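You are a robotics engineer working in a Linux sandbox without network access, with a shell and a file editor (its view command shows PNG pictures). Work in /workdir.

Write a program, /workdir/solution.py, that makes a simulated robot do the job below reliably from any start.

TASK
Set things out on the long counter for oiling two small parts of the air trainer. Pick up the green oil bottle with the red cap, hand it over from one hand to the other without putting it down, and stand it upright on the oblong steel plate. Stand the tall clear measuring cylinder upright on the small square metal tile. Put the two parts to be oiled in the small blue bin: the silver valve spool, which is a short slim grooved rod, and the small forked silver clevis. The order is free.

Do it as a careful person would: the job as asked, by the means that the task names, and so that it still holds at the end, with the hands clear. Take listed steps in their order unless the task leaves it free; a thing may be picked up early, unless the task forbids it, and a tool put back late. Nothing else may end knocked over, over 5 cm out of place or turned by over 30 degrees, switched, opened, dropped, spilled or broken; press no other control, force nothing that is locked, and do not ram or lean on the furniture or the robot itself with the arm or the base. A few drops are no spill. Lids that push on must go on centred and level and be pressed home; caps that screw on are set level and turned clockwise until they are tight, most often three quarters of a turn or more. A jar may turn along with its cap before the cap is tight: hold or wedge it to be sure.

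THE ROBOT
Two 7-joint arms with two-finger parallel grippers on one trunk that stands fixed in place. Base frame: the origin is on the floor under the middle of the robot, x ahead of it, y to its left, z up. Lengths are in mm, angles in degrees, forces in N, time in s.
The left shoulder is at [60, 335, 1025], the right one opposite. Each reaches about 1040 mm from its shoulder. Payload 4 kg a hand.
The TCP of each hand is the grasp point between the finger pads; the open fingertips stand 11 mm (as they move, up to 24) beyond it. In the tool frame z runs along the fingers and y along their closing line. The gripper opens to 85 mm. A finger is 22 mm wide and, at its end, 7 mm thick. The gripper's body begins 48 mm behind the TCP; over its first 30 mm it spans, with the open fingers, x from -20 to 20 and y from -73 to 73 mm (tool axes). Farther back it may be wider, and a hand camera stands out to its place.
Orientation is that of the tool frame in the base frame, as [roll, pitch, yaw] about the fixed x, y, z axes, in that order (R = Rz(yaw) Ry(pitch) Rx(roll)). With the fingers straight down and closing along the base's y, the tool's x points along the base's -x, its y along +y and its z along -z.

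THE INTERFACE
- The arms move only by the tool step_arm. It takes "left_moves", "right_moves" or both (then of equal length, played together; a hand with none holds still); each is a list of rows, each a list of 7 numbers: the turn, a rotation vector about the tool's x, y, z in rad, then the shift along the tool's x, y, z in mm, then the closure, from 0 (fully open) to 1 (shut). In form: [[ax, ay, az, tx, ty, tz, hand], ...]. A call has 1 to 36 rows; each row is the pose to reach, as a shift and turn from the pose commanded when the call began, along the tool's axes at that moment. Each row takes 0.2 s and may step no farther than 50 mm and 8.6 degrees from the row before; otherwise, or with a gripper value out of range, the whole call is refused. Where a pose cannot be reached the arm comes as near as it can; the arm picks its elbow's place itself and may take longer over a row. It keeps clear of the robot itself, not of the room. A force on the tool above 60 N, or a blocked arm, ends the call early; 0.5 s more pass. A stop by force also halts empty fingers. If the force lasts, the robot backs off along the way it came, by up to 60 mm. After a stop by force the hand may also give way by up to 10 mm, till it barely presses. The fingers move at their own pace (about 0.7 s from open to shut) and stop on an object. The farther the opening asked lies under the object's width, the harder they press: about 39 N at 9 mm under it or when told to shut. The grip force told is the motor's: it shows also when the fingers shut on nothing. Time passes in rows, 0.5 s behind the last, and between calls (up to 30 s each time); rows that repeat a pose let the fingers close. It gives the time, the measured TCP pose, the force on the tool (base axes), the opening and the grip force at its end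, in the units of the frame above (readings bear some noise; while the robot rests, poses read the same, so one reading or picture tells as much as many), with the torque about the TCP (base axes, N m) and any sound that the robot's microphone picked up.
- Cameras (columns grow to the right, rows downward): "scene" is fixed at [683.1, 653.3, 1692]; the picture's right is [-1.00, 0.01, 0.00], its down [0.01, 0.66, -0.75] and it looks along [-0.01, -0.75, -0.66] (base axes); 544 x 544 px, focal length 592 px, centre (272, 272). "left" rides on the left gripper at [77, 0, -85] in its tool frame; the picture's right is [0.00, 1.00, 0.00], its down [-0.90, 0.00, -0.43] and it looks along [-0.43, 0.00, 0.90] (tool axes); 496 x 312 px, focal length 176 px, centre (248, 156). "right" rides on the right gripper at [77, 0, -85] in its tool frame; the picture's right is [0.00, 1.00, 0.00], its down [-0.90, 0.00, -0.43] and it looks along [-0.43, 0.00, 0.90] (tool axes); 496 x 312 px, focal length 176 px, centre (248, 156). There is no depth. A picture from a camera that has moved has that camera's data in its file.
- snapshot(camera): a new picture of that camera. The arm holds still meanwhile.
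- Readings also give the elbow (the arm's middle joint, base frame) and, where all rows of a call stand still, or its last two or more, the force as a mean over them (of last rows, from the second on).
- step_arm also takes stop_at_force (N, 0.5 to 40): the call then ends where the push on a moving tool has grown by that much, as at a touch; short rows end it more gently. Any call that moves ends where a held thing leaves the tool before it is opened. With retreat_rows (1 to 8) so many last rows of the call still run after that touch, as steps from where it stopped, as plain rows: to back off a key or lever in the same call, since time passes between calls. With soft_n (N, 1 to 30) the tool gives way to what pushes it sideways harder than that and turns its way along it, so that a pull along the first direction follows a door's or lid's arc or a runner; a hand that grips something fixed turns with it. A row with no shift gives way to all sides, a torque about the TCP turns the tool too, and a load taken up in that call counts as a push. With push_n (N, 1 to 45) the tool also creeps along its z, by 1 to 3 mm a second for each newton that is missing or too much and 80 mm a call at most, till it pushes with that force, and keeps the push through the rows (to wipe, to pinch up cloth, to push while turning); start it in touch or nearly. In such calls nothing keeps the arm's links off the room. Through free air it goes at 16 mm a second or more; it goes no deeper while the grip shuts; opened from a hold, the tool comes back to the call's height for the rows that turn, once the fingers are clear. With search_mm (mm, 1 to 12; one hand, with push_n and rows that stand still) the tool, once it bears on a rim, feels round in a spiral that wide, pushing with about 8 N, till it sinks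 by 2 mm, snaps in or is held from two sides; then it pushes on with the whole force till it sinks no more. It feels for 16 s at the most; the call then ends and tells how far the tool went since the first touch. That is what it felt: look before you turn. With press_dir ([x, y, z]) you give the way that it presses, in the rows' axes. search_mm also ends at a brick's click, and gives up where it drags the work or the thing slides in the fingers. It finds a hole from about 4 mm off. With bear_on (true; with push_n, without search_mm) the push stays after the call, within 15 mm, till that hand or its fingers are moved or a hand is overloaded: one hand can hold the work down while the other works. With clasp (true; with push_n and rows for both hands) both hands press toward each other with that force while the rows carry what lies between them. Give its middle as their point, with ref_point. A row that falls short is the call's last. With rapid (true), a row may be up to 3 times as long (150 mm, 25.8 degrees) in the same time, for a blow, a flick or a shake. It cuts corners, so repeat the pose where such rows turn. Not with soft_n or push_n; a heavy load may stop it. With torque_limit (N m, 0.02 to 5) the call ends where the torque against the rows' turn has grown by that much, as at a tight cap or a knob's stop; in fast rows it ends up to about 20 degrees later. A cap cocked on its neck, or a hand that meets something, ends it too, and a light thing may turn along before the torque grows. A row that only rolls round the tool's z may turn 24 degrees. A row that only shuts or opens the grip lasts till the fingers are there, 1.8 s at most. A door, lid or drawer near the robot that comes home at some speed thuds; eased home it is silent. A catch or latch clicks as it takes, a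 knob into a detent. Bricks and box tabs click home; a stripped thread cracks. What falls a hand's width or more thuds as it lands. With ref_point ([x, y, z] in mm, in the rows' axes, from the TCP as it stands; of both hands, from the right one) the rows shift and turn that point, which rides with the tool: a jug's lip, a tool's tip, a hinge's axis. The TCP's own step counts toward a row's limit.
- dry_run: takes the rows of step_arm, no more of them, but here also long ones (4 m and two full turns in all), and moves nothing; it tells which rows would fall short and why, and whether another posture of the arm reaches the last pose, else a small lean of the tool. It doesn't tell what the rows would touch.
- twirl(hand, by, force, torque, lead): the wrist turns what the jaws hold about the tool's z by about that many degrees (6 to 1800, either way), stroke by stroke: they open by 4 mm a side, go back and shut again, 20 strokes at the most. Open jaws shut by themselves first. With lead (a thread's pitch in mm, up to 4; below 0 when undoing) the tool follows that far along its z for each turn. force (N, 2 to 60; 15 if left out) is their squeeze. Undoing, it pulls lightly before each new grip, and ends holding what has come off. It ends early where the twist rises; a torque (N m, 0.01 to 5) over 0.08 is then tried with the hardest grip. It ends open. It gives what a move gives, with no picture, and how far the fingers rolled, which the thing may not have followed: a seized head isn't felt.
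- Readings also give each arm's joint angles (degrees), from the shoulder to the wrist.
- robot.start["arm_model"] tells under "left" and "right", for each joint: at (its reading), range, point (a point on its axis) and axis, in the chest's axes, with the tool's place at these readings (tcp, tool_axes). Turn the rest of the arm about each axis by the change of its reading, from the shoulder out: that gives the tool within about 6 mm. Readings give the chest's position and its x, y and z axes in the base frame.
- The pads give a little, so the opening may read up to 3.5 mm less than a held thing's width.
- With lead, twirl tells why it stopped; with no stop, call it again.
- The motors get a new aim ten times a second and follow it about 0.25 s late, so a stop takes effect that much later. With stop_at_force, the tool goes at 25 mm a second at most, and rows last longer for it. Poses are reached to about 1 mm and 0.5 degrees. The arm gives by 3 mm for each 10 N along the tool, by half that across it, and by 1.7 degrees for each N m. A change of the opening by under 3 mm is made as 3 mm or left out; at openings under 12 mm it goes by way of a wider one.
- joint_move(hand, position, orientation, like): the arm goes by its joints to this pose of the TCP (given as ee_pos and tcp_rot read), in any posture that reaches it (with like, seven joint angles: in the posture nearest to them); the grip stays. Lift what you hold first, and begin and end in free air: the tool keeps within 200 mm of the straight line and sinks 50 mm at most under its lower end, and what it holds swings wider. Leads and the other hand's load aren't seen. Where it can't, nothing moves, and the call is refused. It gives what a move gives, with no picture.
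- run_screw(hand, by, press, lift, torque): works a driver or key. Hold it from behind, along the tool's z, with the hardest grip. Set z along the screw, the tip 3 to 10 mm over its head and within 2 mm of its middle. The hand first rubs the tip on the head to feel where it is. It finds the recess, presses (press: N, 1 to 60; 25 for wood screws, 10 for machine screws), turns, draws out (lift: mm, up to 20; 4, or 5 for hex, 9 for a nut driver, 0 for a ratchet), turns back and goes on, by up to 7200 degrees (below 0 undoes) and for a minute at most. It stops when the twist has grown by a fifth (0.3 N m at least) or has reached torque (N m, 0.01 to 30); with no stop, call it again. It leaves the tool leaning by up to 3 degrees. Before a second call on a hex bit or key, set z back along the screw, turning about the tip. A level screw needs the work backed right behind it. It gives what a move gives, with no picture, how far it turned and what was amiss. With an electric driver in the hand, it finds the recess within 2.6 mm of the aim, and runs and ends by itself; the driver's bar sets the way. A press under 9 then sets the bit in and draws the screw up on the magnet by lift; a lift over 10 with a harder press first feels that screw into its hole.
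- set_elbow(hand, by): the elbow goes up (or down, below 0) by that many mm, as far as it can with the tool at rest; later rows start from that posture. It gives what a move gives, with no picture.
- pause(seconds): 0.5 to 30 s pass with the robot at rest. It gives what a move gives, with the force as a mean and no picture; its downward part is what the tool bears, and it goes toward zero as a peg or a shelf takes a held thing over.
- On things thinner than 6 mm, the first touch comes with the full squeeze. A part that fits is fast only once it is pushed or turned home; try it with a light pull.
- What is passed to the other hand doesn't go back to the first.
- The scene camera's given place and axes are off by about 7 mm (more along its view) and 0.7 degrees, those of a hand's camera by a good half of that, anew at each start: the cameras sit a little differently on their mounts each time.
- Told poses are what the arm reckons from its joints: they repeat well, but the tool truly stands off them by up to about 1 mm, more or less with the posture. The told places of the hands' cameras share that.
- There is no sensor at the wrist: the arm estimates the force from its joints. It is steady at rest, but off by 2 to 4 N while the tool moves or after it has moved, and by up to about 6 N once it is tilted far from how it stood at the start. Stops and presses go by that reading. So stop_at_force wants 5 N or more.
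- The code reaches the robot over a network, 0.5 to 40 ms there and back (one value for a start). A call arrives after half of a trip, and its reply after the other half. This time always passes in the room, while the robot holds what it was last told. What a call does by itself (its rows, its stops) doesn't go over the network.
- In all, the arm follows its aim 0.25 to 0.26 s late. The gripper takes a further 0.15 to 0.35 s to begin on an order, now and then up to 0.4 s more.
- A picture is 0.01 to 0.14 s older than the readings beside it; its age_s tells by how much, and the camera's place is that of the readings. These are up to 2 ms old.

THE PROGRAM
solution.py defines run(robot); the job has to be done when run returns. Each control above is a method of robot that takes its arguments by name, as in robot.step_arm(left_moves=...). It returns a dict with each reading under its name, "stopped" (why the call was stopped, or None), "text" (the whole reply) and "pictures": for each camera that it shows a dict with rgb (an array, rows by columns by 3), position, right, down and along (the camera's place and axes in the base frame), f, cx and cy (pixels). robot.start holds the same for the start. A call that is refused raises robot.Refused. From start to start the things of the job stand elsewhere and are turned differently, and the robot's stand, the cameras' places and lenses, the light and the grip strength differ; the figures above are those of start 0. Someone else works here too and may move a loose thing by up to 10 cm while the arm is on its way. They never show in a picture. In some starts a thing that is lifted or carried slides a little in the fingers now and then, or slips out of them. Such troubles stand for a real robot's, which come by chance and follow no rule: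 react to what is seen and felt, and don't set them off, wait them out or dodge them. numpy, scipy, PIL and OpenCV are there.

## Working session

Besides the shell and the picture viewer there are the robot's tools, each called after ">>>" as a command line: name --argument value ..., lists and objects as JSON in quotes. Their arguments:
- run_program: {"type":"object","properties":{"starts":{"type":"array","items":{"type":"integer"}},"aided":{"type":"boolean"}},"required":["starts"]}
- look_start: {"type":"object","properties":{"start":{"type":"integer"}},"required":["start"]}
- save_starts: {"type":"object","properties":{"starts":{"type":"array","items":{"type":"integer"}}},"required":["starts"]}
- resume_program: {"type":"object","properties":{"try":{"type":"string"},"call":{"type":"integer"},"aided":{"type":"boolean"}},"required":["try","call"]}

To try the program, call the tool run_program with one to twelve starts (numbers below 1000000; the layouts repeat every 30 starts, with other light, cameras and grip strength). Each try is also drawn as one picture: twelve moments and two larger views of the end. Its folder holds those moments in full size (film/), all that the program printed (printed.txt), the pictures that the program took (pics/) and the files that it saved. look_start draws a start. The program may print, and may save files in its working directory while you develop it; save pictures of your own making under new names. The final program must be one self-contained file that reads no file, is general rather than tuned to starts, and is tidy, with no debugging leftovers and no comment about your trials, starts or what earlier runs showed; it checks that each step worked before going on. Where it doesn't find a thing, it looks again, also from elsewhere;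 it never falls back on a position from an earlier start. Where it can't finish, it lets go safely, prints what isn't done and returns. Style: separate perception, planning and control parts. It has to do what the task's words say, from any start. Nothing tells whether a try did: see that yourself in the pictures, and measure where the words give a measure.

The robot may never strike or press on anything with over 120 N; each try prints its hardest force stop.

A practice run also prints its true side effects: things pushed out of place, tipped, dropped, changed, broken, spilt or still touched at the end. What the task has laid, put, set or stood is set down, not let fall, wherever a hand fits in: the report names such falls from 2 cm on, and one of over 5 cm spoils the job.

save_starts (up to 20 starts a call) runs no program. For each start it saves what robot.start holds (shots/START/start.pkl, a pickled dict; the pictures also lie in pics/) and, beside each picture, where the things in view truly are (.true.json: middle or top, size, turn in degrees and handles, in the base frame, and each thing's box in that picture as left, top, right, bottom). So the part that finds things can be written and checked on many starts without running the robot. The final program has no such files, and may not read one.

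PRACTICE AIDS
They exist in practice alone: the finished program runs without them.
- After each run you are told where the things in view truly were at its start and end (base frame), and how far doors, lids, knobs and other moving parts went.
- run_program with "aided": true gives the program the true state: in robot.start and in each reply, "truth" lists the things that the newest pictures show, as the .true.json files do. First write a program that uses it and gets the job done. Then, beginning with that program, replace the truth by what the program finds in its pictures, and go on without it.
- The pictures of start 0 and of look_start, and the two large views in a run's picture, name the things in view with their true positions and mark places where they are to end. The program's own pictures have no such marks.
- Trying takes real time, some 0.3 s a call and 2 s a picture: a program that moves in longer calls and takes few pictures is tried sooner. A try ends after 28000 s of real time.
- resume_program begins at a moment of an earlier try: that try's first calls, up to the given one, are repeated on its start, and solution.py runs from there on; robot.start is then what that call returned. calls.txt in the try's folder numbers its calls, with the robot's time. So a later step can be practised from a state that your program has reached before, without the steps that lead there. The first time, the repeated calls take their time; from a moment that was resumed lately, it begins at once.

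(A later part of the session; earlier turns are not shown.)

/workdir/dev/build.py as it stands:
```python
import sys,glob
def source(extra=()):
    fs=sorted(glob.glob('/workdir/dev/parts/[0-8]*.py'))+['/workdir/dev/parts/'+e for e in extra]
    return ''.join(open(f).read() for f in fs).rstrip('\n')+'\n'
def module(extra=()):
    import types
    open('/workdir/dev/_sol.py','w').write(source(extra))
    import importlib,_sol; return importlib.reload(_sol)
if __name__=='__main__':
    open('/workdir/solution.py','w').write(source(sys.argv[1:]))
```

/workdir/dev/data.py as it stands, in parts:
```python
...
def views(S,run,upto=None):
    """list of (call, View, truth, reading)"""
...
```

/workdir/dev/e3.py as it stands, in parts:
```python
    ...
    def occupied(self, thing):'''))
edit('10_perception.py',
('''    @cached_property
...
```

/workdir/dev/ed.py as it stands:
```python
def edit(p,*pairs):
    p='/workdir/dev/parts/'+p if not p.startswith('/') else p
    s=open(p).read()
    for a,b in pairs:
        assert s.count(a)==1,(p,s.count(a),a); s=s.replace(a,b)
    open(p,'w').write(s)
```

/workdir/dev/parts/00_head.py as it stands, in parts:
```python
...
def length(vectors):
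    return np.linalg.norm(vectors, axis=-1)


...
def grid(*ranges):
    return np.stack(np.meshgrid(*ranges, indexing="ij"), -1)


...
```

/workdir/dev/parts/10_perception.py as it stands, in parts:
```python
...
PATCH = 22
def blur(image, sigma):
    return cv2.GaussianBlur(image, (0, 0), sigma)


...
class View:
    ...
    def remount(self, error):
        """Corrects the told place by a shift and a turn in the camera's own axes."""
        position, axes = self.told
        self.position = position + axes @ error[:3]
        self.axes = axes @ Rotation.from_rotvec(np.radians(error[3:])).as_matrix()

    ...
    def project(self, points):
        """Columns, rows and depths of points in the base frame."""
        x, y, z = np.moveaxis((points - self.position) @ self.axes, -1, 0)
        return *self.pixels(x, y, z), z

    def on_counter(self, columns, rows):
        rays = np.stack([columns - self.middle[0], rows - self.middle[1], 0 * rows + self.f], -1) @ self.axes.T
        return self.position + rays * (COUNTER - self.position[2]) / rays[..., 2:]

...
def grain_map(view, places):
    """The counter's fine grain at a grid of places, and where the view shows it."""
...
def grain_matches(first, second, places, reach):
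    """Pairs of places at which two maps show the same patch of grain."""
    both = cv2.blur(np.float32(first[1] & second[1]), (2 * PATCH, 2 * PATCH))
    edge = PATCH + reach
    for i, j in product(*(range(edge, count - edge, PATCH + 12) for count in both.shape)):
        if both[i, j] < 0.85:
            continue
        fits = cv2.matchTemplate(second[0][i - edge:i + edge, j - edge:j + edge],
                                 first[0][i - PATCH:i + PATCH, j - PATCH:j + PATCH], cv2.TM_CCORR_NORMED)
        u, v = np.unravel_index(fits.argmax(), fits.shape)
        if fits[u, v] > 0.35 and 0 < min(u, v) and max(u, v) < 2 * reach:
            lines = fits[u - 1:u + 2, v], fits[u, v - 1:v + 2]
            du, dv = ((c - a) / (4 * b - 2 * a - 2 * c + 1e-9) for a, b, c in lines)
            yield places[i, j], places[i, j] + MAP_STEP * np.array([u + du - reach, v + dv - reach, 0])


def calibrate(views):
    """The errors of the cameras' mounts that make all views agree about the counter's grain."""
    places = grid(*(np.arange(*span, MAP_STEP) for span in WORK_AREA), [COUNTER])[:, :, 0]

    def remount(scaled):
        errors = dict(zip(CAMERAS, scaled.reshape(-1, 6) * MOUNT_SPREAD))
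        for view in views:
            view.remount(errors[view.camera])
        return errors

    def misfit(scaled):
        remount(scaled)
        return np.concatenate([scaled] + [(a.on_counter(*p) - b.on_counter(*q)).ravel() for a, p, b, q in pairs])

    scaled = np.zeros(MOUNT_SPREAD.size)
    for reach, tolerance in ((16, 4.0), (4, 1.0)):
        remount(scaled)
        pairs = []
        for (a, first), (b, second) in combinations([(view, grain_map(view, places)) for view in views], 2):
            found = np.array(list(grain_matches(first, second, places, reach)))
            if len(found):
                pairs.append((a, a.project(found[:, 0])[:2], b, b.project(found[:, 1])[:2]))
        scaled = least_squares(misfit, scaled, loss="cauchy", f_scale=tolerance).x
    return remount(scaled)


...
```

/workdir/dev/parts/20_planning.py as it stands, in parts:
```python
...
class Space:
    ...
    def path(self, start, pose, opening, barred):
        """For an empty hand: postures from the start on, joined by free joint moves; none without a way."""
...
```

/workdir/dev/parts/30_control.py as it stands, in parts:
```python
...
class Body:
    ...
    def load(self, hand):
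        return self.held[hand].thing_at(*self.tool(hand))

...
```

```bash
cd /workdir/dev; cat parts/30_control.py
```

```text
# --------------------------------------------------------------------------
# Control: the arms
# --------------------------------------------------------------------------

SQUEEZE = 11.0
SLACK_GRIP = 5.0
TOUCH_FORCE = 6.0
BUMP_FORCE = 12.0
MOST_ROWS = 36
REFUSED = "was refused a move"


class Setback(Exception):
    """A step didn't work out; the job gets the hands free, looks again and plans anew."""


class PoorHold(Setback):
    """A load sits so badly in the hand that it has to be put down and taken again."""


class Body:
    """The two arms: their readings, their loads and their elementary moves."""

    def __init__(self, robot):
        self.robot = robot
        self.reading = robot.start
        chest = np.array(robot.start["chest position"])
        self.arms = {hand: Arm(robot.start["arm_model"][hand], chest) for hand in HANDS}
        self.closure = dict.fromkeys(HANDS, 0.0)
        self.held = dict.fromkeys(HANDS)

    def joints(self, hand):
        return np.array(self.reading[f"{hand}_joint angles"])

    def opening(self, hand):
        return min(self.reading[f"{hand}_opening"], FULL_OPENING)

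    def tool(self, hand):
        axes = Rotation.from_euler("xyz", self.reading[f"{hand}_tcp_rot"], degrees=True).as_matrix()
        return np.array(self.reading[f"{hand}_ee_pos"]), axes

    def pose(self, hand):
        return pose_of(*self.tool(hand))

    def load(self, hand):
        return self.held[hand].thing_at(*self.tool(hand))

    def balls(self, hand, loaded=True):
        load = self.held[hand] if loaded else None
        return np.vstack(self.arms[hand].balls(self.joints(hand), self.opening(hand), load))

    def feels(self, hand, grip):
        """Whether the fingers stand as they do round that grip's thing. A small part won't stay in a slack grip."""
        slack = grip.name in PARTS and self.reading[f"{hand}_grasp_force"] < SLACK_GRIP
        return -6 < self.opening(hand) - grip.width < 5 and not slack

    def call(self, control, **arguments):
        """Runs a control and gives the reason why it stopped early, if it did."""
        try:
            self.reading = control(**arguments)
        except self.robot.Refused as refusal:
            return f"{REFUSED}: {refusal}"
        return self.reading["stopped"]

    def glide_through(self, hand, poses, feel=None):
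        """Moves the tool through poses, one a row; with feel, only until it meets that force."""
        for first in range(0, len(poses), MOST_ROWS):
            some, (position, axes) = poses[first:first + MOST_ROWS], self.tool(hand)
            turns = Rotation.from_matrix(axes.T @ tool_axes(some[:, 3], some[:, 4])).as_rotvec()
            rows = np.column_stack([turns, (some[:, :3] - position) @ axes, np.full(len(some), self.closure[hand])])
            options = {"stop_at_force": feel} if feel else {}
            stopped = self.call(self.robot.step_arm, **{f"{hand}_moves": rows.tolist()}, **options)
            if stopped:
                return stopped
        return None

    def glide(self, hand, pose, step=12.0, feel=None):
        start = self.pose(hand)
        return self.glide_through(hand, between(start, start + pose_change(start, pose), step), feel)

    def swing(self, hand, leg):
        angles = Rotation.from_matrix(leg.axes).as_euler("xyz", degrees=True)
        return self.call(self.robot.joint_move, hand=hand, position=leg.position.tolist(),
                         orientation=angles.tolist(), like=leg.joints.tolist())

    def set_opening(self, hand, opening):
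        closure = float(np.clip(1 - opening / FULL_OPENING, 0, 1))
        if closure != self.closure[hand]:
            self.closure[hand] = closure
            self.call(self.robot.step_arm, **{f"{hand}_moves": [[0, 0, 0, 0, 0, 0, closure]] * 3})


# --------------------------------------------------------------------------
# Control: the job
# --------------------------------------------------------------------------

LOOKOUTS = (
    {"left": ((430, 150, 1250, 0, 65), (670, 130, 1220, -8, 55), (560, 10, 1210, -65, 62)),
     "right": ((430, -430, 1250, 0, 65), (620, -470, 1230, -10, 50), (580, -230, 1210, 65, 62))},
    {"left": ((470, 260, 1150, -20, 75), (770, 200, 1150, -5, 55), (700, -40, 1150, -30, 55)),
     "right": ((450, -150, 1150, 25, 75), (760, -300, 1150, 0, 55), (560, -600, 1150, -25, 70))},
)
MOST_ROUNDS = 30
MOST_STAGES = 45
MOST_LEGS = 15
TRIES = 3
DEEPEST_SINK = 60.0


class Job:
    """Does the four transfers, looking before, during and after each step."""

    def __init__(self, robot):
        self.body = Body(robot)
        self.world = World()
        self.giver = None
        self.keeper = None
        self.failures = []
        self.ways_out = {}
        self.second_thoughts = 2

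    @property
    def planner(self):
        return Planner(self.body.arms, self.world.things, self.giver, self.keeper, self.failures)

    def space(self, hand, blind=False):
        return Space(self.body.arms[hand], self.world.things, self.body.balls(OTHER[hand]), blind)

    # Looking

    def snap(self, camera):
        picture = self.body.robot.snapshot(camera=camera)["pictures"][camera]
        return self.world.view(camera, picture, np.vstack([self.body.balls(hand, loaded=False) for hand in HANDS]))

    def look(self, heeded=None):
        """Brings the things and the loads up to date, and tells whether a plan has to be made anew."""
        body, views = self.body, [self.snap(camera) for camera in CAMERAS]
        changed, loads = False, {}
        for hand, grip in body.held.items():
            if grip:
                load, (position, axes) = body.load(hand), body.tool(hand)
                loads[grip.name] = seen = seen_in_hand(load, axes[:, 1], views) if grip.name in PROFILES else load
                if seen is not load:
                    body.held[hand], changed = grip.holding(seen.centre, position, axes), True
        return self.world.update(views, loads, heeded) or changed

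    def survey(self):
        """Looks from several places for the things that aren't known, and from others if that isn't enough."""
        views = []
        for lookouts in LOOKOUTS:
            missing = [name for name in SIZES if name not in self.world.things]
            if not missing:
                return
            for hand in HANDS if self.world.things else ():
                with suppress(Setback):
                    self.park(hand)
            for hand in HANDS:
                self.body.set_opening(hand, FULL_OPENING)
                for pose in (*lookouts[hand], PARKED[hand]):
                    with suppress(Setback):
                        self.travel(hand, np.array(pose, float), blind=True)
                        views.append(self.snap(hand))
            views.append(self.snap("scene"))
            doubted = BYSTANDERS if lookouts is LOOKOUTS[-1] else ()
            self.world.find([name for name in SIZES if name in (*missing, *doubted)], views)

    # Moving

    def check(self, hand, stopped=None):
        """Raises a setback if a hand has lost its load or a move was cut short."""
        for holder, grip in self.body.held.items():
            if grip and not self.body.feels(holder, grip):
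                self.body.held[holder] = None
                opening = FULL_OPENING if grip.name in PROFILES else grip.width + BIN_PLAY
                self.ways_out.setdefault(holder, (opening, raised(self.body.pose(holder), 130)))
                raise Setback(f"the {holder} hand has no hold of the {grip.name}")
        if stopped:
            raise Setback(f"the {hand} hand {stopped}")

    def travel(self, hand, pose, blind=False, watch=None):
        """Takes an empty hand to a pose through free air; calls watch at the halts on the way."""
        body, barred, legs = self.body, [], []
        for _ in range(MOST_LEGS):
            legs = legs or self.space(hand, blind).legs(body.joints(hand), pose, body.opening(hand), barred, watch)
            if not legs:
                break
            leg = legs.pop(0)
            stopped = body.swing(hand, leg)
            if stopped and stopped.startswith(REFUSED):
                barred, legs = [*barred, leg.bound_for], []
                continue
            self.check(hand, stopped)
            if not legs:
                return
            if watch and watch():
                legs = []
        raise Setback(f"the {hand} hand has no free way")

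    def park(self, hand):
        if length(pose_change(self.body.pose(hand), PARKED[hand])) > 10:
            self.travel(hand, PARKED[hand])

    def withdraw(self, hand):
        """Opens a hand and takes it out by the way that was noted for it."""
        if hand in self.ways_out:
            opening, pose = self.ways_out.pop(hand)
            self.body.held[hand] = None
            self.body.set_opening(hand, opening)
            if self.body.glide(hand, pose):
                self.body.glide(hand, pose, 4.0, BUMP_FORCE)

    def way(self, hand, aim, support):
        """The choice of aim that the load can be hauled to, and the poses on the way there."""
        grip, start = self.body.held[hand], self.body.pose(hand)
        for _ in range(2 * TRIES):
            choice = (support is None or support in self.world.things) and aim(grip, start)
            if not choice:
                break
            goal = grip.hovering(choice.pose)
            on_the_way_down = np.array([*goal[:2], np.clip(start[2], choice.pose[2], goal[2]), *goal[3:]])
            if length(pose_change(start, on_the_way_down)) < 4:
                return choice, ()
            poses = self.space(hand).haul(self.body.joints(hand), start, goal, grip, support)
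            if poses is not None:
                return choice, poses
            self.failures.append((hand, choice.pose))
        raise Setback(f"the {hand} hand has no free way for the {grip.name}")

    def carry(self, hand, aim, support=None, fussy=True):
        """Takes a load in stages to just over the pose that aim chooses, and gives that choice."""
        body, poses = self.body, None
        for _ in range(MOST_STAGES):
            if self.look(support) or poses is None:
                if fussy and body.held[hand].precarious:
                    raise PoorHold(f"the load has slid too far in the {hand} hand")
                choice, poses = self.way(hand, aim, support)
            if not len(poses):
                if support and not self.world.confirm(support):
                    raise Setback(f"the {support} isn't seen from close by")
                return choice
            stage, poses = np.split(poses, [self.space(hand).stage(poses, choice.grip)])
            self.check(hand, body.glide_through(hand, stage))
            if length((body.pose(hand) - stage[-1])[:3]) > 10:
                self.fail(choice, "falls short")
        raise Setback(f"the {hand} hand doesn't get there")

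    def fail(self, choice, how):
        self.failures.append((choice.hand, choice.pose))
        raise Setback(f"the {choice.hand} hand {how} with the {choice.grip.name}")

    # Skills

    def grasp(self, choice, locate):
        """Comes up to a thing, correcting by what locate gives after each look, and shuts the fingers on it."""
        body, hand, grip = self.body, choice.hand, choice.grip
        planned, door = locate(), backed_off(choice.pose, APPROACH)

        def aim():
            thing = locate()
            turn = 0 if thing.standing else wrap(thing.yaw - planned.yaw, 180)
            if length(thing.centre - planned.centre) > 9 or abs(turn) > 12:
                raise Setback(f"the {grip.name} isn't where it was")
            return grip.poses(thing.centre, choice.pose[3] + turn, choice.pose[4])

        def watch():
            changed = self.look()
            aim()
            return changed

        body.set_opening(hand, grip.opening)
        try:
            self.travel(hand, door, watch=watch)
        except Setback:
            self.failures.append((hand, choice.pose))
            raise
        for distance in (35, 0):
            self.look()
            pose = backed_off(aim(), distance)
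            if grip.name in self.world.things and not self.world.confirm(grip.name):
                raise Setback(f"the {grip.name} isn't seen from close by")
            self.ways_out[hand] = grip.opening, door
            body.glide(hand, pose, 8.0, BUMP_FORCE)
            self.check(hand)
            if length((body.pose(hand) - pose)[:3]) > 4:
                self.fail(choice, "can't get at its place")
        body.set_opening(hand, grip.width + 5)
        body.set_opening(hand, grip.width - SQUEEZE)
        if not body.feels(hand, grip):
            if body.opening(hand) < grip.width - SQUEEZE + 3:
                self.world.forget(grip.name)
            self.fail(choice, "has missed its grip")
        body.held[hand] = grip.holding(locate().centre, *body.tool(hand))

    def pick_up(self, choice):
        hand, name = choice.hand, choice.grip.name
        self.park(OTHER[hand])
        self.grasp(choice, lambda: self.world.things[name])
        draw = self.planner.draw(hand, self.world.things[name])
        del self.world.things[name], self.ways_out[hand]
        pose = self.body.pose(hand) + draw
        if length(draw) > 0:
            self.check(hand, self.body.glide(hand, pose, 4.0))
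        self.check(hand, self.body.glide(hand, raised(pose, choice.grip.lift), 7.0))

    def hand_over(self, take):
        """The giver offers the bottle over the counter, and lets go once the other hand holds it."""
        body, giver, receiver = self.body, take.hand, OTHER[take.hand]
        self.giver = giver
        meeting = self.planner.meeting(take, body.pose(giver))
        if not meeting:
            self.fail(take, "finds no place to meet the other")
        self.carry(giver, lambda grip, _: meeting.adapted_to(grip))
        choice = self.planner.take_over(receiver, body.held[giver], body.load(giver), body.balls(giver, loaded=False))
        if not choice:
            self.fail(meeting, "leaves the other no room")
        self.grasp(choice, lambda: body.load(giver))
        del self.ways_out[receiver]
        self.ways_out[giver] = FULL_OPENING, backed_off(body.pose(giver), APPROACH)
        self.withdraw(giver)
        self.check(receiver)
        self.look()
        if body.load(receiver).foot < COUNTER + 3:
            raise Setback("the bottle has sunk onto the counter")
        self.keeper = receiver

    def set_down(self, choice):
        """Sinks a load until it rests, lets go and backs off."""
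        body, hand, pose = self.body, choice.hand, choice.pose.copy()
        surface = pose[2] - choice.grip.hang(pose[4])
        for _ in range(TRIES):
            before = body.pose(hand)[2]
            if before < pose[2] + 12 or not body.glide(hand, raised(pose, 11), 4.0, TOUCH_FORCE):
                body.glide(hand, raised(pose, -DEEPEST_SINK), 1.0, TOUCH_FORCE)
            self.check(hand)
            height = body.pose(hand)[2]
            if height > pose[2] + 4:
                self.look()
                pose[2] = surface + body.held[hand].hang(pose[4])
            borne_again = height > before - 1.5
            if height < pose[2] + (LEAST_SLIDE + 3 if borne_again else 4):
                return self.release(hand, surface, choice.grip.opening, backed_off(body.pose(hand), APPROACH))
        return self.fail(choice, "meets something on the way down")

    def release(self, hand, surface, opening, way_out):
        load = self.body.load(hand)
        self.ways_out[hand] = opening, way_out
        self.withdraw(hand)
        self.world.things[load.name] = come_to_rest(load, surface)
        self.look()
        self.world.confirm(load.name)

    def stand_on_goal(self, hand):
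        goal = GOALS[self.body.held[hand].name]
        self.set_down(self.carry(hand, lambda grip, start: self.planner.onto_goal(hand, grip, start[3]), goal))

    def lay_in_bin(self, hand):
        body, box = self.body, self.world.things.get("bin")

        def aim(grip, start):
            centre = body.load(hand).centre
            if self.world.things["bin"] is not box and self.world.things["bin"].gap_to(centre) > -10:
                body.held[hand] = grip.holding(centre - LEAST_SLIDE * UP, *body.tool(hand))
                raise PoorHold(f"the bin has moved, so the {grip.name} may hang lower than reckoned")
            return self.planner.into_bin(hand, grip, start[3])

        choice = self.carry(hand, aim, "bin")
        body.glide(hand, raised(choice.pose, -1), 3.0, TOUCH_FORCE)
        self.check(hand)
        floor = self.world.things["bin"].seat
        if body.pose(hand)[2] > max(choice.pose[2] + 4, floor + choice.grip.hang(choice.pose[4]) + 17):
            body.glide(hand, choice.grip.hovering(choice.pose), 8.0)
            self.fail(choice, "meets something in the bin")
        self.release(hand, floor, choice.grip.width + BIN_PLAY, raised(choice.pose, OVER_BIN))

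    def put_aside(self, hand, place=None):
        """Leaves a load on bare counter: at a place, or as near as can be."""
        def aim(grip, start):
            planner = self.planner
            return planner.stand(hand, grip, place, start[3]) if place else planner.put_aside(hand, grip, start)

        self.set_down(self.carry(hand, aim, fussy=False))

    def insist(self, hand, action, *arguments):
        """Does something with a load, and again after a setback while the hand still holds it."""
        for tries_left in reversed(range(TRIES)):
            try:
                return action(*arguments)
            except Setback as setback:
                if isinstance(setback, PoorHold) or not (tries_left and self.body.held[hand]):
                    raise
                print(f"Trying again: {setback}.")
                self.withdraw(OTHER[hand])

    def transfer(self, choice):
        hand, name = choice.hand, choice.grip.name
        self.pick_up(choice)
        if choice.aside:
            return self.put_aside(hand, choice.aside if choice.aside.standing else None)
        if choice.leave.hand != hand:
            self.insist(hand, self.hand_over, choice)
            self.park(hand)
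            hand = OTHER[hand]
        return self.insist(hand, self.lay_in_bin if name in PARTS else self.stand_on_goal, hand)

    # The whole

    def undone(self):
        things = self.world.things
        return [name for name in GOALS if not in_place(name, things) or (name == "bottle" and not self.keeper)]

    def get_free(self):
        """Leaves any load in a safe place and takes both hands out from among the things."""
        for hand in list(self.ways_out):
            self.withdraw(hand)
        for hand in HANDS:
            if self.body.held[hand]:
                try:
                    self.park(OTHER[hand])
                    self.insist(hand, self.put_aside, hand)
                except Setback:
                    self.let_down(hand)

    def let_down(self, hand):
        """Sinks a load straight down until it meets something, and lets go there."""
        body = self.body
        if body.held[hand]:
            pose = body.pose(hand)
            pose[2] = COUNTER + body.held[hand].hang(pose[4]) - 10
            body.glide(hand, pose, 2.0, TOUCH_FORCE)
            self.ways_out[hand] = body.held[hand].opening, backed_off(body.pose(hand), APPROACH)
        self.withdraw(hand)

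    def round(self):
        """Does the next open step, or checks the result; tells whether there is nothing left to do."""
        if any(name not in self.world.things for name in (*GOALS, *GOALS.values())):
            self.survey()
        names = [name for name in self.undone() if {name, GOALS[name]} <= set(self.world.things)]
        choice = names and self.planner.next_take(names)
        if choice:
            self.transfer(choice)
            return False
        undone = self.undone()
        for hand in HANDS:
            self.park(hand)
        self.look()
        for name in GOALS:
            self.world.confirm(name)
        if undone and self.second_thoughts:
            self.second_thoughts -= 1
            for name in undone:
                self.world.forget(name)
            return False
        return self.undone() == undone

    def do(self):
        for _ in range(MOST_ROUNDS):
            try:
                if self.round():
                    break
            except Setback as setback:
                print(f"Planning anew: {setback}.")
                self.get_free()
                self.look()


def run(robot):
    job = Job(robot)
    try:
        job.do()
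    except Exception as error:
        print(f"Giving up: {error!r}.")
        for hand in HANDS:
            job.let_down(hand)
    for name in job.undone():
        print(f"Not done: the {name} isn't known to be set out on or in the {GOALS[name]}.")
```

```bash
cd /workdir/dev; export OMP_NUM_THREADS=1 OPENBLAS_NUM_THREADS=1; cat > /tmp/m115.py <<'E'
import glob,pickle,numpy as np,os
np.set_printoptions(precision=1,suppress=True,linewidth=200)
for d in sorted(glob.glob('/workdir/runs/02[3-7]_*')):
    f=d+'/looks.pkl'
    if not os.path.exists(f): continue
    L=pickle.load(open(f,'rb'))
    if not L or not L[0].get('mounts'): continue
    m=L[0]['mounts']; print(os.path.basename(d),m['scene'],m['left'],m['right'])
E
python3 /tmp/m115.py
```

```text
023_start79 [ 3.9 -3.7 -3.3 -0.5  0.2  0.3] [-2.1  1.2  1.6  0.3 -0.3 -0.1] [-1.6 -1.3 10.2 -0.  -0.3  0.3]
023_start91 [ -2.1  -0.2 -10.2  -0.6   0.9   1. ] [-0.4  2.6 -2.5 -0.   0.4 -0.2] [ 0.8  1.  -8.8  0.3  0.3 -0.5]
023_start92 [-2.2  1.9  1.9  0.8 -0.7 -0.2] [-0.1  2.1 -1.1  0.3  0.3 -0.1] [ 3.6 -0.7 -0.6 -0.   0.1  0.2]
023_start93 [-3.2  2.5 -0.5  0.5  0.3 -0.3] [ 4.6 -4.3 -6.  -0.2 -0.7  0.1] [ 2.4 -0.1 -3.9  0.1 -0.5  0.5]
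023_start94 [-7.1 -1.5 -4.4 -0.1 -0.5  0.6] [-0.8  1.2  1.7  0.2 -0.2 -0.2] [  1.7   3.9 -10.6  -0.1   0.6   0.1]
023_start95 [-6.7 -1.  -9.2  0.2 -0.8 -0.8] [ 2.7 -1.1 -1.8 -0.  -0.3  0.2] [ 1.6 -5.3 -0.2  0.2  0.5  0.5]
023_start96 [  5.    2.3 -13.    0.1   0.3   0.4] [ 4.7  1.6 -0.7 -0.5  0.3  0.2] [-1.5 -6.3 -9.8 -0.1  0.  -0.3]
023_start97 [-3.9 -1.4  0.5  1.  -0.1 -0.1] [-1.2  1.3  6.7  0.2 -0.2 -0.3] [ 0.9 -3.9  4.6 -0.7  0.4  0.2]
023_start98 [-5.  -1.6  8.3 -0.2 -0.2 -0.1] [ 2.4 -5.5 -4.  -0.1  0.1 -0.2] [ 4.  -3.1  3.6  0.  -0.1 -0. ]
023_start99 [-10.8  -3.6   4.4  -0.2   0.5  -0.1] [-2.   0.9 -6.2  0.2  0.3  0.3] [ 1.   0.1 -1.   0.2 -0.1 -0.2]
024_start79 [ 4.6 -4.1 -4.5 -0.5  0.2  0.3] [-2.3  1.5  0.7  0.3 -0.3 -0.2] [-1.1 -0.   9.6  0.  -0.3  0.3]
025_start100 [ 4.5 -4.9 -5.6 -0.3 -0.2  0. ] [-1.2  1.7  1.3  0.1 -0.1  0. ] [-3.8 -2.2 -1.2 -0.3  0.2  0.4]
025_start101 [ 1.7  8.4  8.1  0.1 -0.1  0.4] [-3.6  2.   2.4  0.3 -0.2  0.4] [-1.3 -0.2 -1.1 -0.5 -0.3  0. ]
025_start102 [  0.4  -3.9 -11.1   0.5  -0.3   0.3] [ 2.1  4.4 -3.3  0.1  0.1 -0.2] [-0.9  1.6 -1.2  0.2  0.2 -0.2]
025_start103 [-3.   0.3  4.3 -0.2 -0.2 -0.3] [ 2.9 -1.9 -0.4  0.1  0.3  0.5] [-1.8  1.1  2.9 -0.6  0.6  0.1]
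025_start104 [-4.4  1.7 -5.4 -0.  -0.2  0.4] [-0.4 -1.9  6.9  0.4 -0.2  0.2] [ 2.9 -2.8 -7.2  0.1 -0.1  0.5]
025_start105 [  1.    8.7 -11.4   0.3  -0.4  -0.4] [ 2.8  3.  -0.2 -0.3 -0.   0.3] [ 3.5  0.   6.1 -0.3 -0.1  0.1]
025_start106 [ 1.2 -1.8 -5.5  0.   0.5  0.8] [-0.1 -1.  -1.4 -0.4  0.  -0.5] [6.9 3.4 1.1 0.2 0.2 0.1]
025_start107 [-4.2 -3.5  1.7  0.2  0.   0.4] [ 1.9 -1.   1.5 -0.   0.   0.2] [ 2.1 -1.5 -3.1 -0.4  0.5  0. ]
025_start108 [ 2.  -5.3 -6.3  0.1 -0.1 -0.2] [-3.9  0.2  2.7  0.   0.  -0.3] [-1.4  1.7 -8.9  0.4 -0.1 -0.1]
025_start109 [ 1.  -2.5  3.8 -0.3  0.  -0.5] [ 1.7  1.5  1.8  0.1 -0.4  0.1] [ 1.4  0.3  5.3 -0.   0.5 -0.5]
026_start100 [ 4.5 -4.9 -5.6 -0.3 -0.2  0. ] [-1.2  1.7  1.3  0.1 -0.1  0. ] [-3.8 -2.2 -1.2 -0.3  0.2  0.4]
027_start110 [-2.9  0.6 -4.3  0.4 -0.1 -0.3] [-2.9  0.7 -7.4  0.  -0.1 -0.5] [-0.6 -1.3  6.5  0.1  0.3 -0.1]
027_start111 [ 1.5  8.7 -7.2  0.2  0.4 -0.5] [-0.2 -2.3 -5.  -0.3 -0.2  0.3] [ 4.5 -5.5  0.5  0.2 -0.4 -0.1]
027_start112 [ 3.7  0.8 -4.6 -0.2 -0.3  0.1] [ 3.2  1.   2.5  0.2 -0.  -0.4] [-0.5 -1.8  3.6  0.3 -0.1 -0.1]
027_start113 [-3.   1.6 -7.2  0.4  0.6 -0.3] [ 2.4 -0.  -1.2 -0.1 -0.1  0.6] [ 1.8 -1.6 -2.1  0.2  0.3  0.1]
027_start114 [-3.7 -0.2 20.3 -0.4  0.5 -0.3] [-1.3 -0.4 -1.7  0.1  0.  -0.1] [ 4.1 -1.8 -0.   0.2  0.2  0.3]
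027_start115 [ 1.4  1.4 -1.5 -0.4  1.1  0. ] [-1.4 -3.2  1.3  0.3 -0.2  0.3] [ 0.3  3.2 -3.9  0.2  0.  -0. ]
027_start116 [-1.4  1.3  3.1 -0.6  0.2 -0.3] [-1.1  1.4 -2.6  0.2  0.2  0.4] [-4.1  5.2 -5.1  0.  -0.2  0.2]
027_start117 [-10.   -2.3 -17.   -0.3  -0.    0.4] [-2.5 -0.9  2.  -0.5 -0.3 -0.2] [ 0.4  0.6 -8.6  0.2  0.1  0.4]
027_start118 [ 8.1  7.2 10.   0.3 -0.   0.2] [ 5.   2.9  5.1 -0.   0.1 -0.1] [ 3.2  1.8  0.7 -0.1  0.8 -0.1]
027_start119 [ 3.7 -4.7 -9.1  0.1 -0.3  0.1] [ 2.6 -2.1  3.4  0.4  0.3  0.4] [ 1.3  2.9 -3.2  0.1 -0.3 -0.4]
```

```bash
cd /workdir/dev; export OMP_NUM_THREADS=1 OPENBLAS_NUM_THREADS=1; cat > /tmp/c115.py <<'E'
import build,data,show,numpy as np,sys
from itertools import combinations
S=build.module()
np.set_printoptions(precision=1,suppress=True,linewidth=200)
run=sys.argv[1]
V=[v[1] for v in data.views(S,run,18)]
places = S.grid(*(np.arange(*span, S.MAP_STEP) for span in S.WORK_AREA), [S.COUNTER])[:, :, 0]
G=[S.grain_map(v,places) for v in V]
for reach in (16,32):
  print('reach',reach)
  for (i,a),(j,b) in combinations(enumerate(G),2):
    f=np.array(list(S.grain_matches(a,b,places,reach)))
    if len(f): d=(f[:,1]-f[:,0])[:,:2]; print(V[i].camera,i,V[j].camera,j,len(f),np.median(d,0),np.median(abs(d-np.median(d,0)),0))
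L=show.log(run); p=L[0][2]['pictures']['scene']; print({k:v for k,v in p.items() if k!='rgb'})
E
PYTHONPATH=.:$PYTHONPATH python3 /tmp/c115.py 027_start115; cat /workdir/runs/027_start115/pics/000_scene.json; cat /workdir/runs/027_start114/pics/000_scene.json
```

```text
reach 16
left 0 left 1 49 [-1.3 -0. ] [0.6 0.1]
left 0 left 2 44 [-0.8  7.3] [0.3 0.6]
left 0 left 3 51 [-0.4  2.3] [0.3 0.2]
left 0 right 4 45 [2.8 0.2] [2.  2.1]
left 0 right 5 28 [4.1 1.9] [1.6 1.3]
left 0 right 6 42 [2.7 4.4] [1.3 1.8]
left 0 right 7 41 [3.3 0.4] [1.9 2.4]
left 1 left 2 51 [0.2 7.4] [0.3 0.6]
left 1 left 3 34 [0.4 2.4] [0.4 0.3]
left 1 right 4 42 [3.5 0. ] [1.6 1.9]
left 1 right 5 47 [4.9 1.3] [1.3 1.7]
left 1 right 6 51 [3.  4.5] [1.7 2.1]
left 1 right 7 32 [ 3.  -0.2] [1.8 2.3]
left 2 left 3 30 [ 0.4 -4.8] [0.3 0.4]
left 2 right 4 36 [ 3.6 -6.8] [1.2 1.2]
left 2 right 5 33 [ 5.7 -6.6] [0.7 0.8]
left 2 right 6 45 [ 3.  -2.8] [0.9 1.3]
left 2 right 7 25 [ 3.8 -7.4] [1.4 0.9]
left 2 scene 8 1 [ -3.8 -30.7] [0. 0.]
left 3 right 4 29 [ 4.8 -2.8] [1.3 1.4]
left 3 right 5 12 [ 6.1 -1.4] [0.8 0.4]
left 3 right 6 25 [3.7 1.3] [1.3 1.5]
left 3 right 7 25 [ 4.3 -3.4] [1.1 1.5]
right 4 right 5 44 [ 2.7 -0.1] [0.4 0.7]
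right 4 right 6 38 [-0.2  4. ] [0.2 0.4]
right 4 right 7 68 [ 0.1 -0.3] [0.3 0.2]
right 5 right 6 39 [-2.6  3.7] [0.3 0.6]
right 5 right 7 42 [-2.8  0.2] [0.4 0.2]
right 5 scene 8 3 [-22.7  24.2] [0.8 0.7]
right 6 right 7 27 [-0.1 -4.5] [0.2 0.3]
reach 32
left 0 left 1 37 [-1.5 -0. ] [0.6 0.1]
left 0 left 2 35 [-0.9  7.5] [0.3 0.6]
left 0 left 3 44 [-0.4  2.3] [0.2 0.1]
left 0 right 4 35 [2.5 0.2] [1.5 1.9]
left 0 right 5 22 [4.2 1.5] [1.9 1.1]
left 0 right 6 36 [2.6 4.3] [1.1 2. ]
left 0 right 7 35 [ 3.5 -0.5] [1.8 2. ]
left 0 scene 8 42 [-39. -10.] [1.5 3. ]
left 1 left 2 45 [0.2 7.4] [0.3 0.5]
left 1 left 3 31 [0.5 2.5] [0.5 0.2]
left 1 right 4 31 [3.6 0.1] [1.4 1.9]
left 1 right 5 37 [4.8 1.6] [1.3 1.8]
left 1 right 6 48 [3.1 4.7] [1.5 2.4]
left 1 right 7 30 [2.6 0.6] [1.8 2.5]
left 1 scene 8 54 [-38.   -9.6] [2.2 3.6]
left 2 left 3 32 [ 0.3 -4.8] [0.2 0.5]
left 2 right 4 28 [ 3.8 -7.1] [1.1 0.9]
left 2 right 5 24 [ 5.8 -6.6] [0.7 0.6]
left 2 right 6 37 [ 3.1 -3.3] [0.9 1.2]
left 2 right 7 24 [ 4.  -7.5] [1.3 0.8]
left 2 scene 8 40 [-37.9 -16.8] [1.7 1.6]
left 3 right 4 27 [ 4.3 -2.5] [1.1 1.9]
left 3 right 5 13 [ 6.4 -1.5] [0.5 0.7]
left 3 right 6 27 [3.5 1.3] [1.  1.8]
left 3 right 7 24 [ 4.4 -3.3] [1.1 1.2]
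left 3 scene 8 34 [-38.6 -13.7] [1.3 1.9]
right 4 right 5 37 [ 2.7 -0.1] [0.3 0.7]
right 4 right 6 31 [-0.2  4. ] [0.2 0.4]
right 4 right 7 55 [ 0.2 -0.4] [0.2 0.2]
right 4 scene 8 34 [-40.4  -8.6] [3.6 1.2]
right 5 right 6 33 [-2.7  3.5] [0.2 0.7]
right 5 right 7 38 [-2.8 -0.1] [0.5 0.4]
right 5 scene 8 43 [-42.7  -8.5] [2.8 1.8]
right 6 right 7 26 [-0.2 -4.4] [0.2 0.3]
right 6 scene 8 44 [-40.8 -13. ] [2.8 0.6]
right 7 scene 8 35 [-39.2  -8.1] [3.7 1.2]
{'position': array([  401.8, -1065.2,  1797.6]), 'right': array([ 1. , -0.2,  0. ]), 'down': array([-0.1, -0.6, -0.8]), 'along': array([ 0.2,  0.8, -0.6]), 'f': 726.0, 'cx': 272.0, 'cy': 272.0, 'age_s': 0.036}
{"position": [401.8, -1065.2, 1797.6], "right": [0.9747, -0.2233, 0.0], "down": [-0.1311, -0.5723, -0.8095], "along": [0.1808, 0.789, -0.5872], "f": 726.0, "cx": 272.0, "cy": 272.0, "age_s": 0.036}{"position": [1202.9, 218.5, 1832.3], "right": [-0.3836, 0.9235, 0.0], "down": [0.7237, 0.3006, -0.6211], "along": [-0.5736, -0.2383, -0.7837], "f": 466.2, "cx": 272.0, "cy": 272.0, "age_s": 0.091}
```

View /workdir/runs/027_start115/pics/021_scene.png

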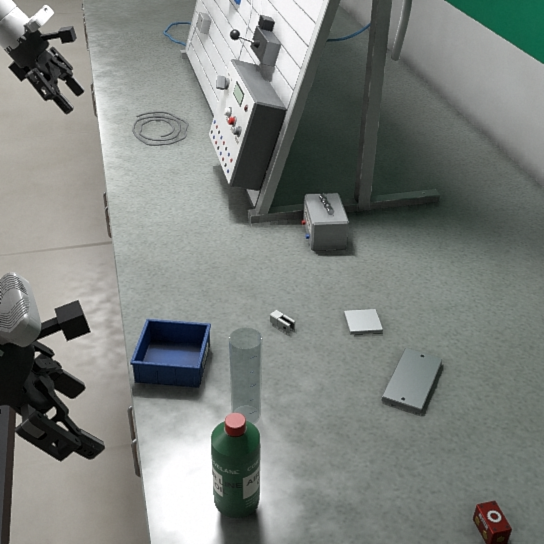

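```bash
cd /workdir/dev; export OMP_NUM_THREADS=1 OPENBLAS_NUM_THREADS=1; python3 - <<'E'
from ed import edit
edit('10_perception.py',
('''    both = cv2.blur(np.float32(first[1] & second[1]), (2 * PATCH, 2 * PATCH))
    edge = PATCH + reach
    for i, j in product(*(range(edge, count - edge, PATCH + 12) for count in both.shape)):
        if both[i, j] < 0.85:
            continue
        fits = cv2.matchTemplate(second[0][i - edge:i + edge, j - edge:j + edge],
''','''    both = cv2.blur(np.float32(first[1] & second[1]), (2 * PATCH, 2 * PATCH))
    padded, edge = np.pad(second[0], reach), PATCH + 2 * reach
    for i, j in product(*(range(PATCH + 4, count - PATCH, PATCH + 12) for count in both.shape)):
        if both[i, j] < 0.85:
            continue
        fits = cv2.matchTemplate(padded[i - PATCH:i + edge, j - PATCH:j + edge],
'''),
('((16, 4.0), (4, 1.0))','((55, 15.0), (10, 3.0), (4, 1.0))'))
E
cat > /tmp/tcal.py <<'E'
import build,data,show,numpy as np,sys,glob,os,pickle,time
from itertools import combinations
from scipy.spatial.transform import Rotation as R
S=build.module()
np.set_printoptions(precision=1,suppress=True,linewidth=200)
rng=np.random.default_rng(int(sys.argv[2]))
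places = S.grid(*(np.arange(*span, S.MAP_STEP) for span in S.WORK_AREA), [S.COUNTER])[:, :, 0]
for d in sorted(glob.glob('/workdir/runs/'+sys.argv[1])):
    run=os.path.basename(d)
    V=[v[1] for v in data.views(S,run,22)][:9]
    if V[-1].camera!='scene': print(run,'odd'); continue
    t=time.process_time(); E=S.calibrate(V); t=time.process_time()-t
    G=[S.grain_map(v,places) for v in V]
    n=[];res=[]
    for a in G[:8]:
        f=np.array(list(S.grain_matches(a,G[8],places,8)))
        if len(f): res+=list(S.length(f[:,1]-f[:,0]))
    res=np.array(res)
    P=np.array([[500,-400,900],[800,-400,900],[600,200,900],[800,100,975.]]); good=np.array(V[8].project(P)[:2])
    # exaggerate
    sc=V[8]; pos,ax=sc.position.copy(),sc.axes.copy(); w=rng.normal(size=3); w*=np.radians(2.3)/np.linalg.norm(w)
    V=[v[1] for v in data.views(S,run,22)][:9]; V[8].told=(pos+rng.normal(size=3)*7,ax@R.from_rotvec(w).as_matrix()); V[8].remount(np.zeros(6))
    off=S.length(V[8].on_counter(*good)[:3]-P[:3]).max()
    S.calibrate(V); err=S.length(V[8].on_counter(*good)[:3]-P[:3]).max()
    print(run,'%.1fs'%t,E['scene'],'scene matches',len(res),'inl',(res<2).sum(),'med %.1f'%np.median(res),'| exaggerated off %.0f -> %.1f'%(off,err),flush=True)
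E
(PYTHONPATH=.:$PYTHONPATH python3 /tmp/tcal.py '02[57]_*' 1 > /tmp/o1 2>&1 &  PYTHONPATH=.:$PYTHONPATH python3 /tmp/tcal.py '02[23]_*' 2 > /tmp/o2 2>&1; wait); cat /tmp/o1 /tmp/o2
```

```text
025_start100 2.7s [ 4.5 -4.9 -5.6 -0.3 -0.2  0. ] scene matches 540 inl 537 med 0.3 | exaggerated off 64 -> 0.1
025_start101 2.7s [ 1.7  8.4  8.1  0.1 -0.1  0.4] scene matches 490 inl 487 med 0.4 | exaggerated off 65 -> 0.2
025_start102 2.6s [  0.3  -4.  -11.    0.5  -0.3   0.3] scene matches 362 inl 350 med 0.4 | exaggerated off 50 -> 0.1
025_start103 2.6s [-3.   0.3  4.4 -0.2 -0.2 -0.3] scene matches 380 inl 377 med 0.3 | exaggerated off 88 -> 0.2
025_start104 2.9s [-4.4  1.7 -5.4 -0.  -0.2  0.4] scene matches 518 inl 488 med 0.3 | exaggerated off 84 -> 0.1
025_start105 2.5s [  0.9   8.8 -11.4   0.3  -0.4  -0.4] scene matches 421 inl 413 med 0.4 | exaggerated off 58 -> 0.0
025_start106 2.9s [ 1.2 -1.9 -5.5  0.   0.5  0.8] scene matches 458 inl 455 med 0.5 | exaggerated off 95 -> 0.3
025_start107 2.6s [-4.2 -3.5  1.7  0.2  0.   0.4] scene matches 466 inl 461 med 0.3 | exaggerated off 55 -> 0.1
025_start108 2.7s [ 2.  -5.3 -6.3  0.1 -0.1 -0.2] scene matches 454 inl 444 med 0.3 | exaggerated off 61 -> 0.1
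025_start109 2.6s [ 1.  -2.5  3.8 -0.3  0.  -0.5] scene matches 448 inl 437 med 0.5 | exaggerated off 42 -> 0.1
027_start110 2.6s [-2.8  0.6 -4.3  0.4 -0.1 -0.3] scene matches 407 inl 397 med 0.4 | exaggerated off 26 -> 0.1
027_start111 2.7s [ 1.5  8.8 -7.2  0.2  0.4 -0.5] scene matches 461 inl 448 med 0.7 | exaggerated off 38 -> 0.0
027_start112 2.8s [ 3.8  0.8 -4.6 -0.2 -0.3  0.1] scene matches 426 inl 415 med 0.3 | exaggerated off 102 -> 0.1
027_start113 2.7s [-3.   1.7 -7.2  0.4  0.6 -0.3] scene matches 550 inl 532 med 0.3 | exaggerated off 30 -> 0.1
027_start114 2.8s [-3.7 -0.3 20.3 -0.4  0.5 -0.3] scene matches 527 inl 525 med 0.5 | exaggerated off 53 -> 0.1
027_start115 2.5s [ 5.4 -6.2 -0.4  0.3  1.3 -0.2] scene matches 397 inl 386 med 0.4 | exaggerated off 91 -> 0.3
027_start116 3.1s [-1.4  1.3  3.1 -0.6  0.2 -0.3] scene matches 527 inl 470 med 0.7 | exaggerated off 17 -> 0.1
027_start117 2.6s [-10.   -2.3 -17.   -0.3  -0.    0.4] scene matches 478 inl 471 med 0.6 | exaggerated off 31 -> 0.2
027_start118 2.7s [ 8.1  7.1 10.   0.3 -0.   0.2] scene matches 484 inl 481 med 0.6 | exaggerated off 102 -> 0.1
027_start119 2.7s [ 3.7 -4.8 -9.1  0.1 -0.3  0.1] scene matches 468 inl 433 med 0.8 | exaggerated off 22 -> 0.2
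022_start65 2.6s [-1.  -3.2 -7.   0.   0.5  0.6] scene matches 477 inl 470 med 0.3 | exaggerated off 48 -> 0.1
022_start68 2.7s [ 3.  -6.  -1.6 -0.5  0.4  0.4] scene matches 473 inl 471 med 0.4 | exaggerated off 61 -> 0.1
022_start72 2.6s [ 0.4 -3.1  5.7  0.2  0.2 -0.7] scene matches 499 inl 495 med 0.2 | exaggerated off 55 -> 0.1
022_start74 2.8s [-4.5 -4.  -7.7 -0.6  0.2  0.3] scene matches 526 inl 522 med 0.3 | exaggerated off 53 -> 0.1
022_start75 2.8s [ 4.1 -1.6  4.6  0.4 -0.5  0.7] scene matches 427 inl 419 med 0.4 | exaggerated off 62 -> 0.1
022_start76 2.6s [-6.6 -7.  10.8 -0.3 -0.1  0.1] scene matches 508 inl 507 med 0.4 | exaggerated off 85 -> 0.1
022_start77 2.8s [ 0.2  7.4  6.5 -0.2  0.5  0.4] scene matches 403 inl 398 med 0.4 | exaggerated off 38 -> 0.1
022_start78 2.5s [ -5.5   2.1 -10.5   0.4   0.1   0.4] scene matches 406 inl 384 med 0.5 | exaggerated off 50 -> 0.1
022_start79 2.8s [ 4.6 -4.1 -4.5 -0.5  0.2  0.3] scene matches 521 inl 453 med 0.5 | exaggerated off 70 -> 0.1
022_start90 2.6s [ 1.5  9.  -0.9  0.1  0.1  0.1] scene matches 485 inl 483 med 0.5 | exaggerated off 22 -> 0.1
023_start79 2.9s [ 3.9 -3.8 -3.3 -0.5  0.2  0.3] scene matches 525 inl 511 med 0.6 | exaggerated off 77 -> 0.1
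023_start91 2.7s [ -2.1  -0.3 -10.2  -0.6   0.9   1. ] scene matches 438 inl 434 med 0.4 | exaggerated off 53 -> 0.1
023_start92 2.7s [-2.2  1.9  1.9  0.8 -0.7 -0.2] scene matches 305 inl 294 med 0.5 | exaggerated off 75 -> 0.2
023_start93 2.7s [-3.2  2.5 -0.5  0.5  0.3 -0.3] scene matches 486 inl 473 med 0.6 | exaggerated off 59 -> 0.1
023_start94 2.8s [-7.1 -1.5 -4.4 -0.1 -0.5  0.6] scene matches 499 inl 498 med 0.5 | exaggerated off 72 -> 0.1
023_start95 2.5s [-6.7 -1.1 -9.2  0.2 -0.8 -0.8] scene matches 404 inl 401 med 0.4 | exaggerated off 99 -> 0.1
023_start96 3.0s [  5.    2.3 -13.    0.1   0.3   0.4] scene matches 535 inl 530 med 0.6 | exaggerated off 51 -> 0.2
023_start97 2.6s [-4.  -1.5  0.4  1.  -0.1 -0.1] scene matches 447 inl 443 med 0.3 | exaggerated off 40 -> 0.1
023_start98 2.7s [-5.  -1.6  8.3 -0.2 -0.2 -0.1] scene matches 480 inl 476 med 0.3 | exaggerated off 56 -> 0.1
023_start99 2.7s [-10.8  -3.6   4.4  -0.2   0.5  -0.1] scene matches 492 inl 484 med 0.5 | exaggerated off 59 -> 0.1
```

```bash
cd /workdir/runs; for n in 110 112 113 118; do echo == $n; cat 027_start$n/printed.txt; done
```

```text
== 110
17 bottle r -1 
128 cylinder l 36 
175 clevis r 25 
  call 190 moved clevis [59.5 79.1 12. ]
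  call 190 WRONG clevis [144.6 118.9  12. ] tilt 0
Planning anew: the clevis isn't where it was.
194 spool l 5 
288 clevis r 22 
calls 356 looks 71 cpu 187
== 112
17 bottle r 15 aside
59 bottle l 15 
  call 94 moved bin [-12.5  -7.5   0. ]
  call 94 WRONG bin [-13.4  -9.4   0. ] tilt 0
  call 110 moved bin [11.5  7.9  0. ]
151 cylinder l 36 
207 clevis r 21 
276 spool l -0 
calls 352 looks 71 cpu 127
== 113
17 bottle r 19 
104 clevis l 25 
166 cylinder l 35 
217 spool l 3 
  call 226 moved bin [ -0.6 -11.5   0. ]
  call 226 WRONG bin [ -0.8 -13.6   0. ] tilt 0
  call 249 WRONG bin [-5.2 -6.   0. ] tilt 0
Planning anew: the bin has moved, so the spool may hang lower than reckoned.
  call 263 moved bin [4.6 8.9 0. ]
266 spool l 9 
  call 274 WRONG spool [-5.6 -3.6  0. ] tilt 0
Trying again: the left hand meets something in the bin with the spool.
  call 436 WRONG spool [3.6 5.8 0. ] tilt 15
calls 441 looks 97 cpu 146
== 118
17 clevis r 33 
Planning anew: the right hand has no hold of the clevis.
59 clevis r 33 
129 cylinder l 36 
  call 176 WRONG cylinder [ 2.9 -2.9  4.4] tilt 1
185 bottle l 13 
279 spool l 7 
  call 305 step_arm stopped in row 13 (left hand): the held thing left the tool; the commanded pose is now the
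Planning anew: the left hand has no hold of the spool.
330 spool l 22 
calls 408 looks 76 cpu 189
```

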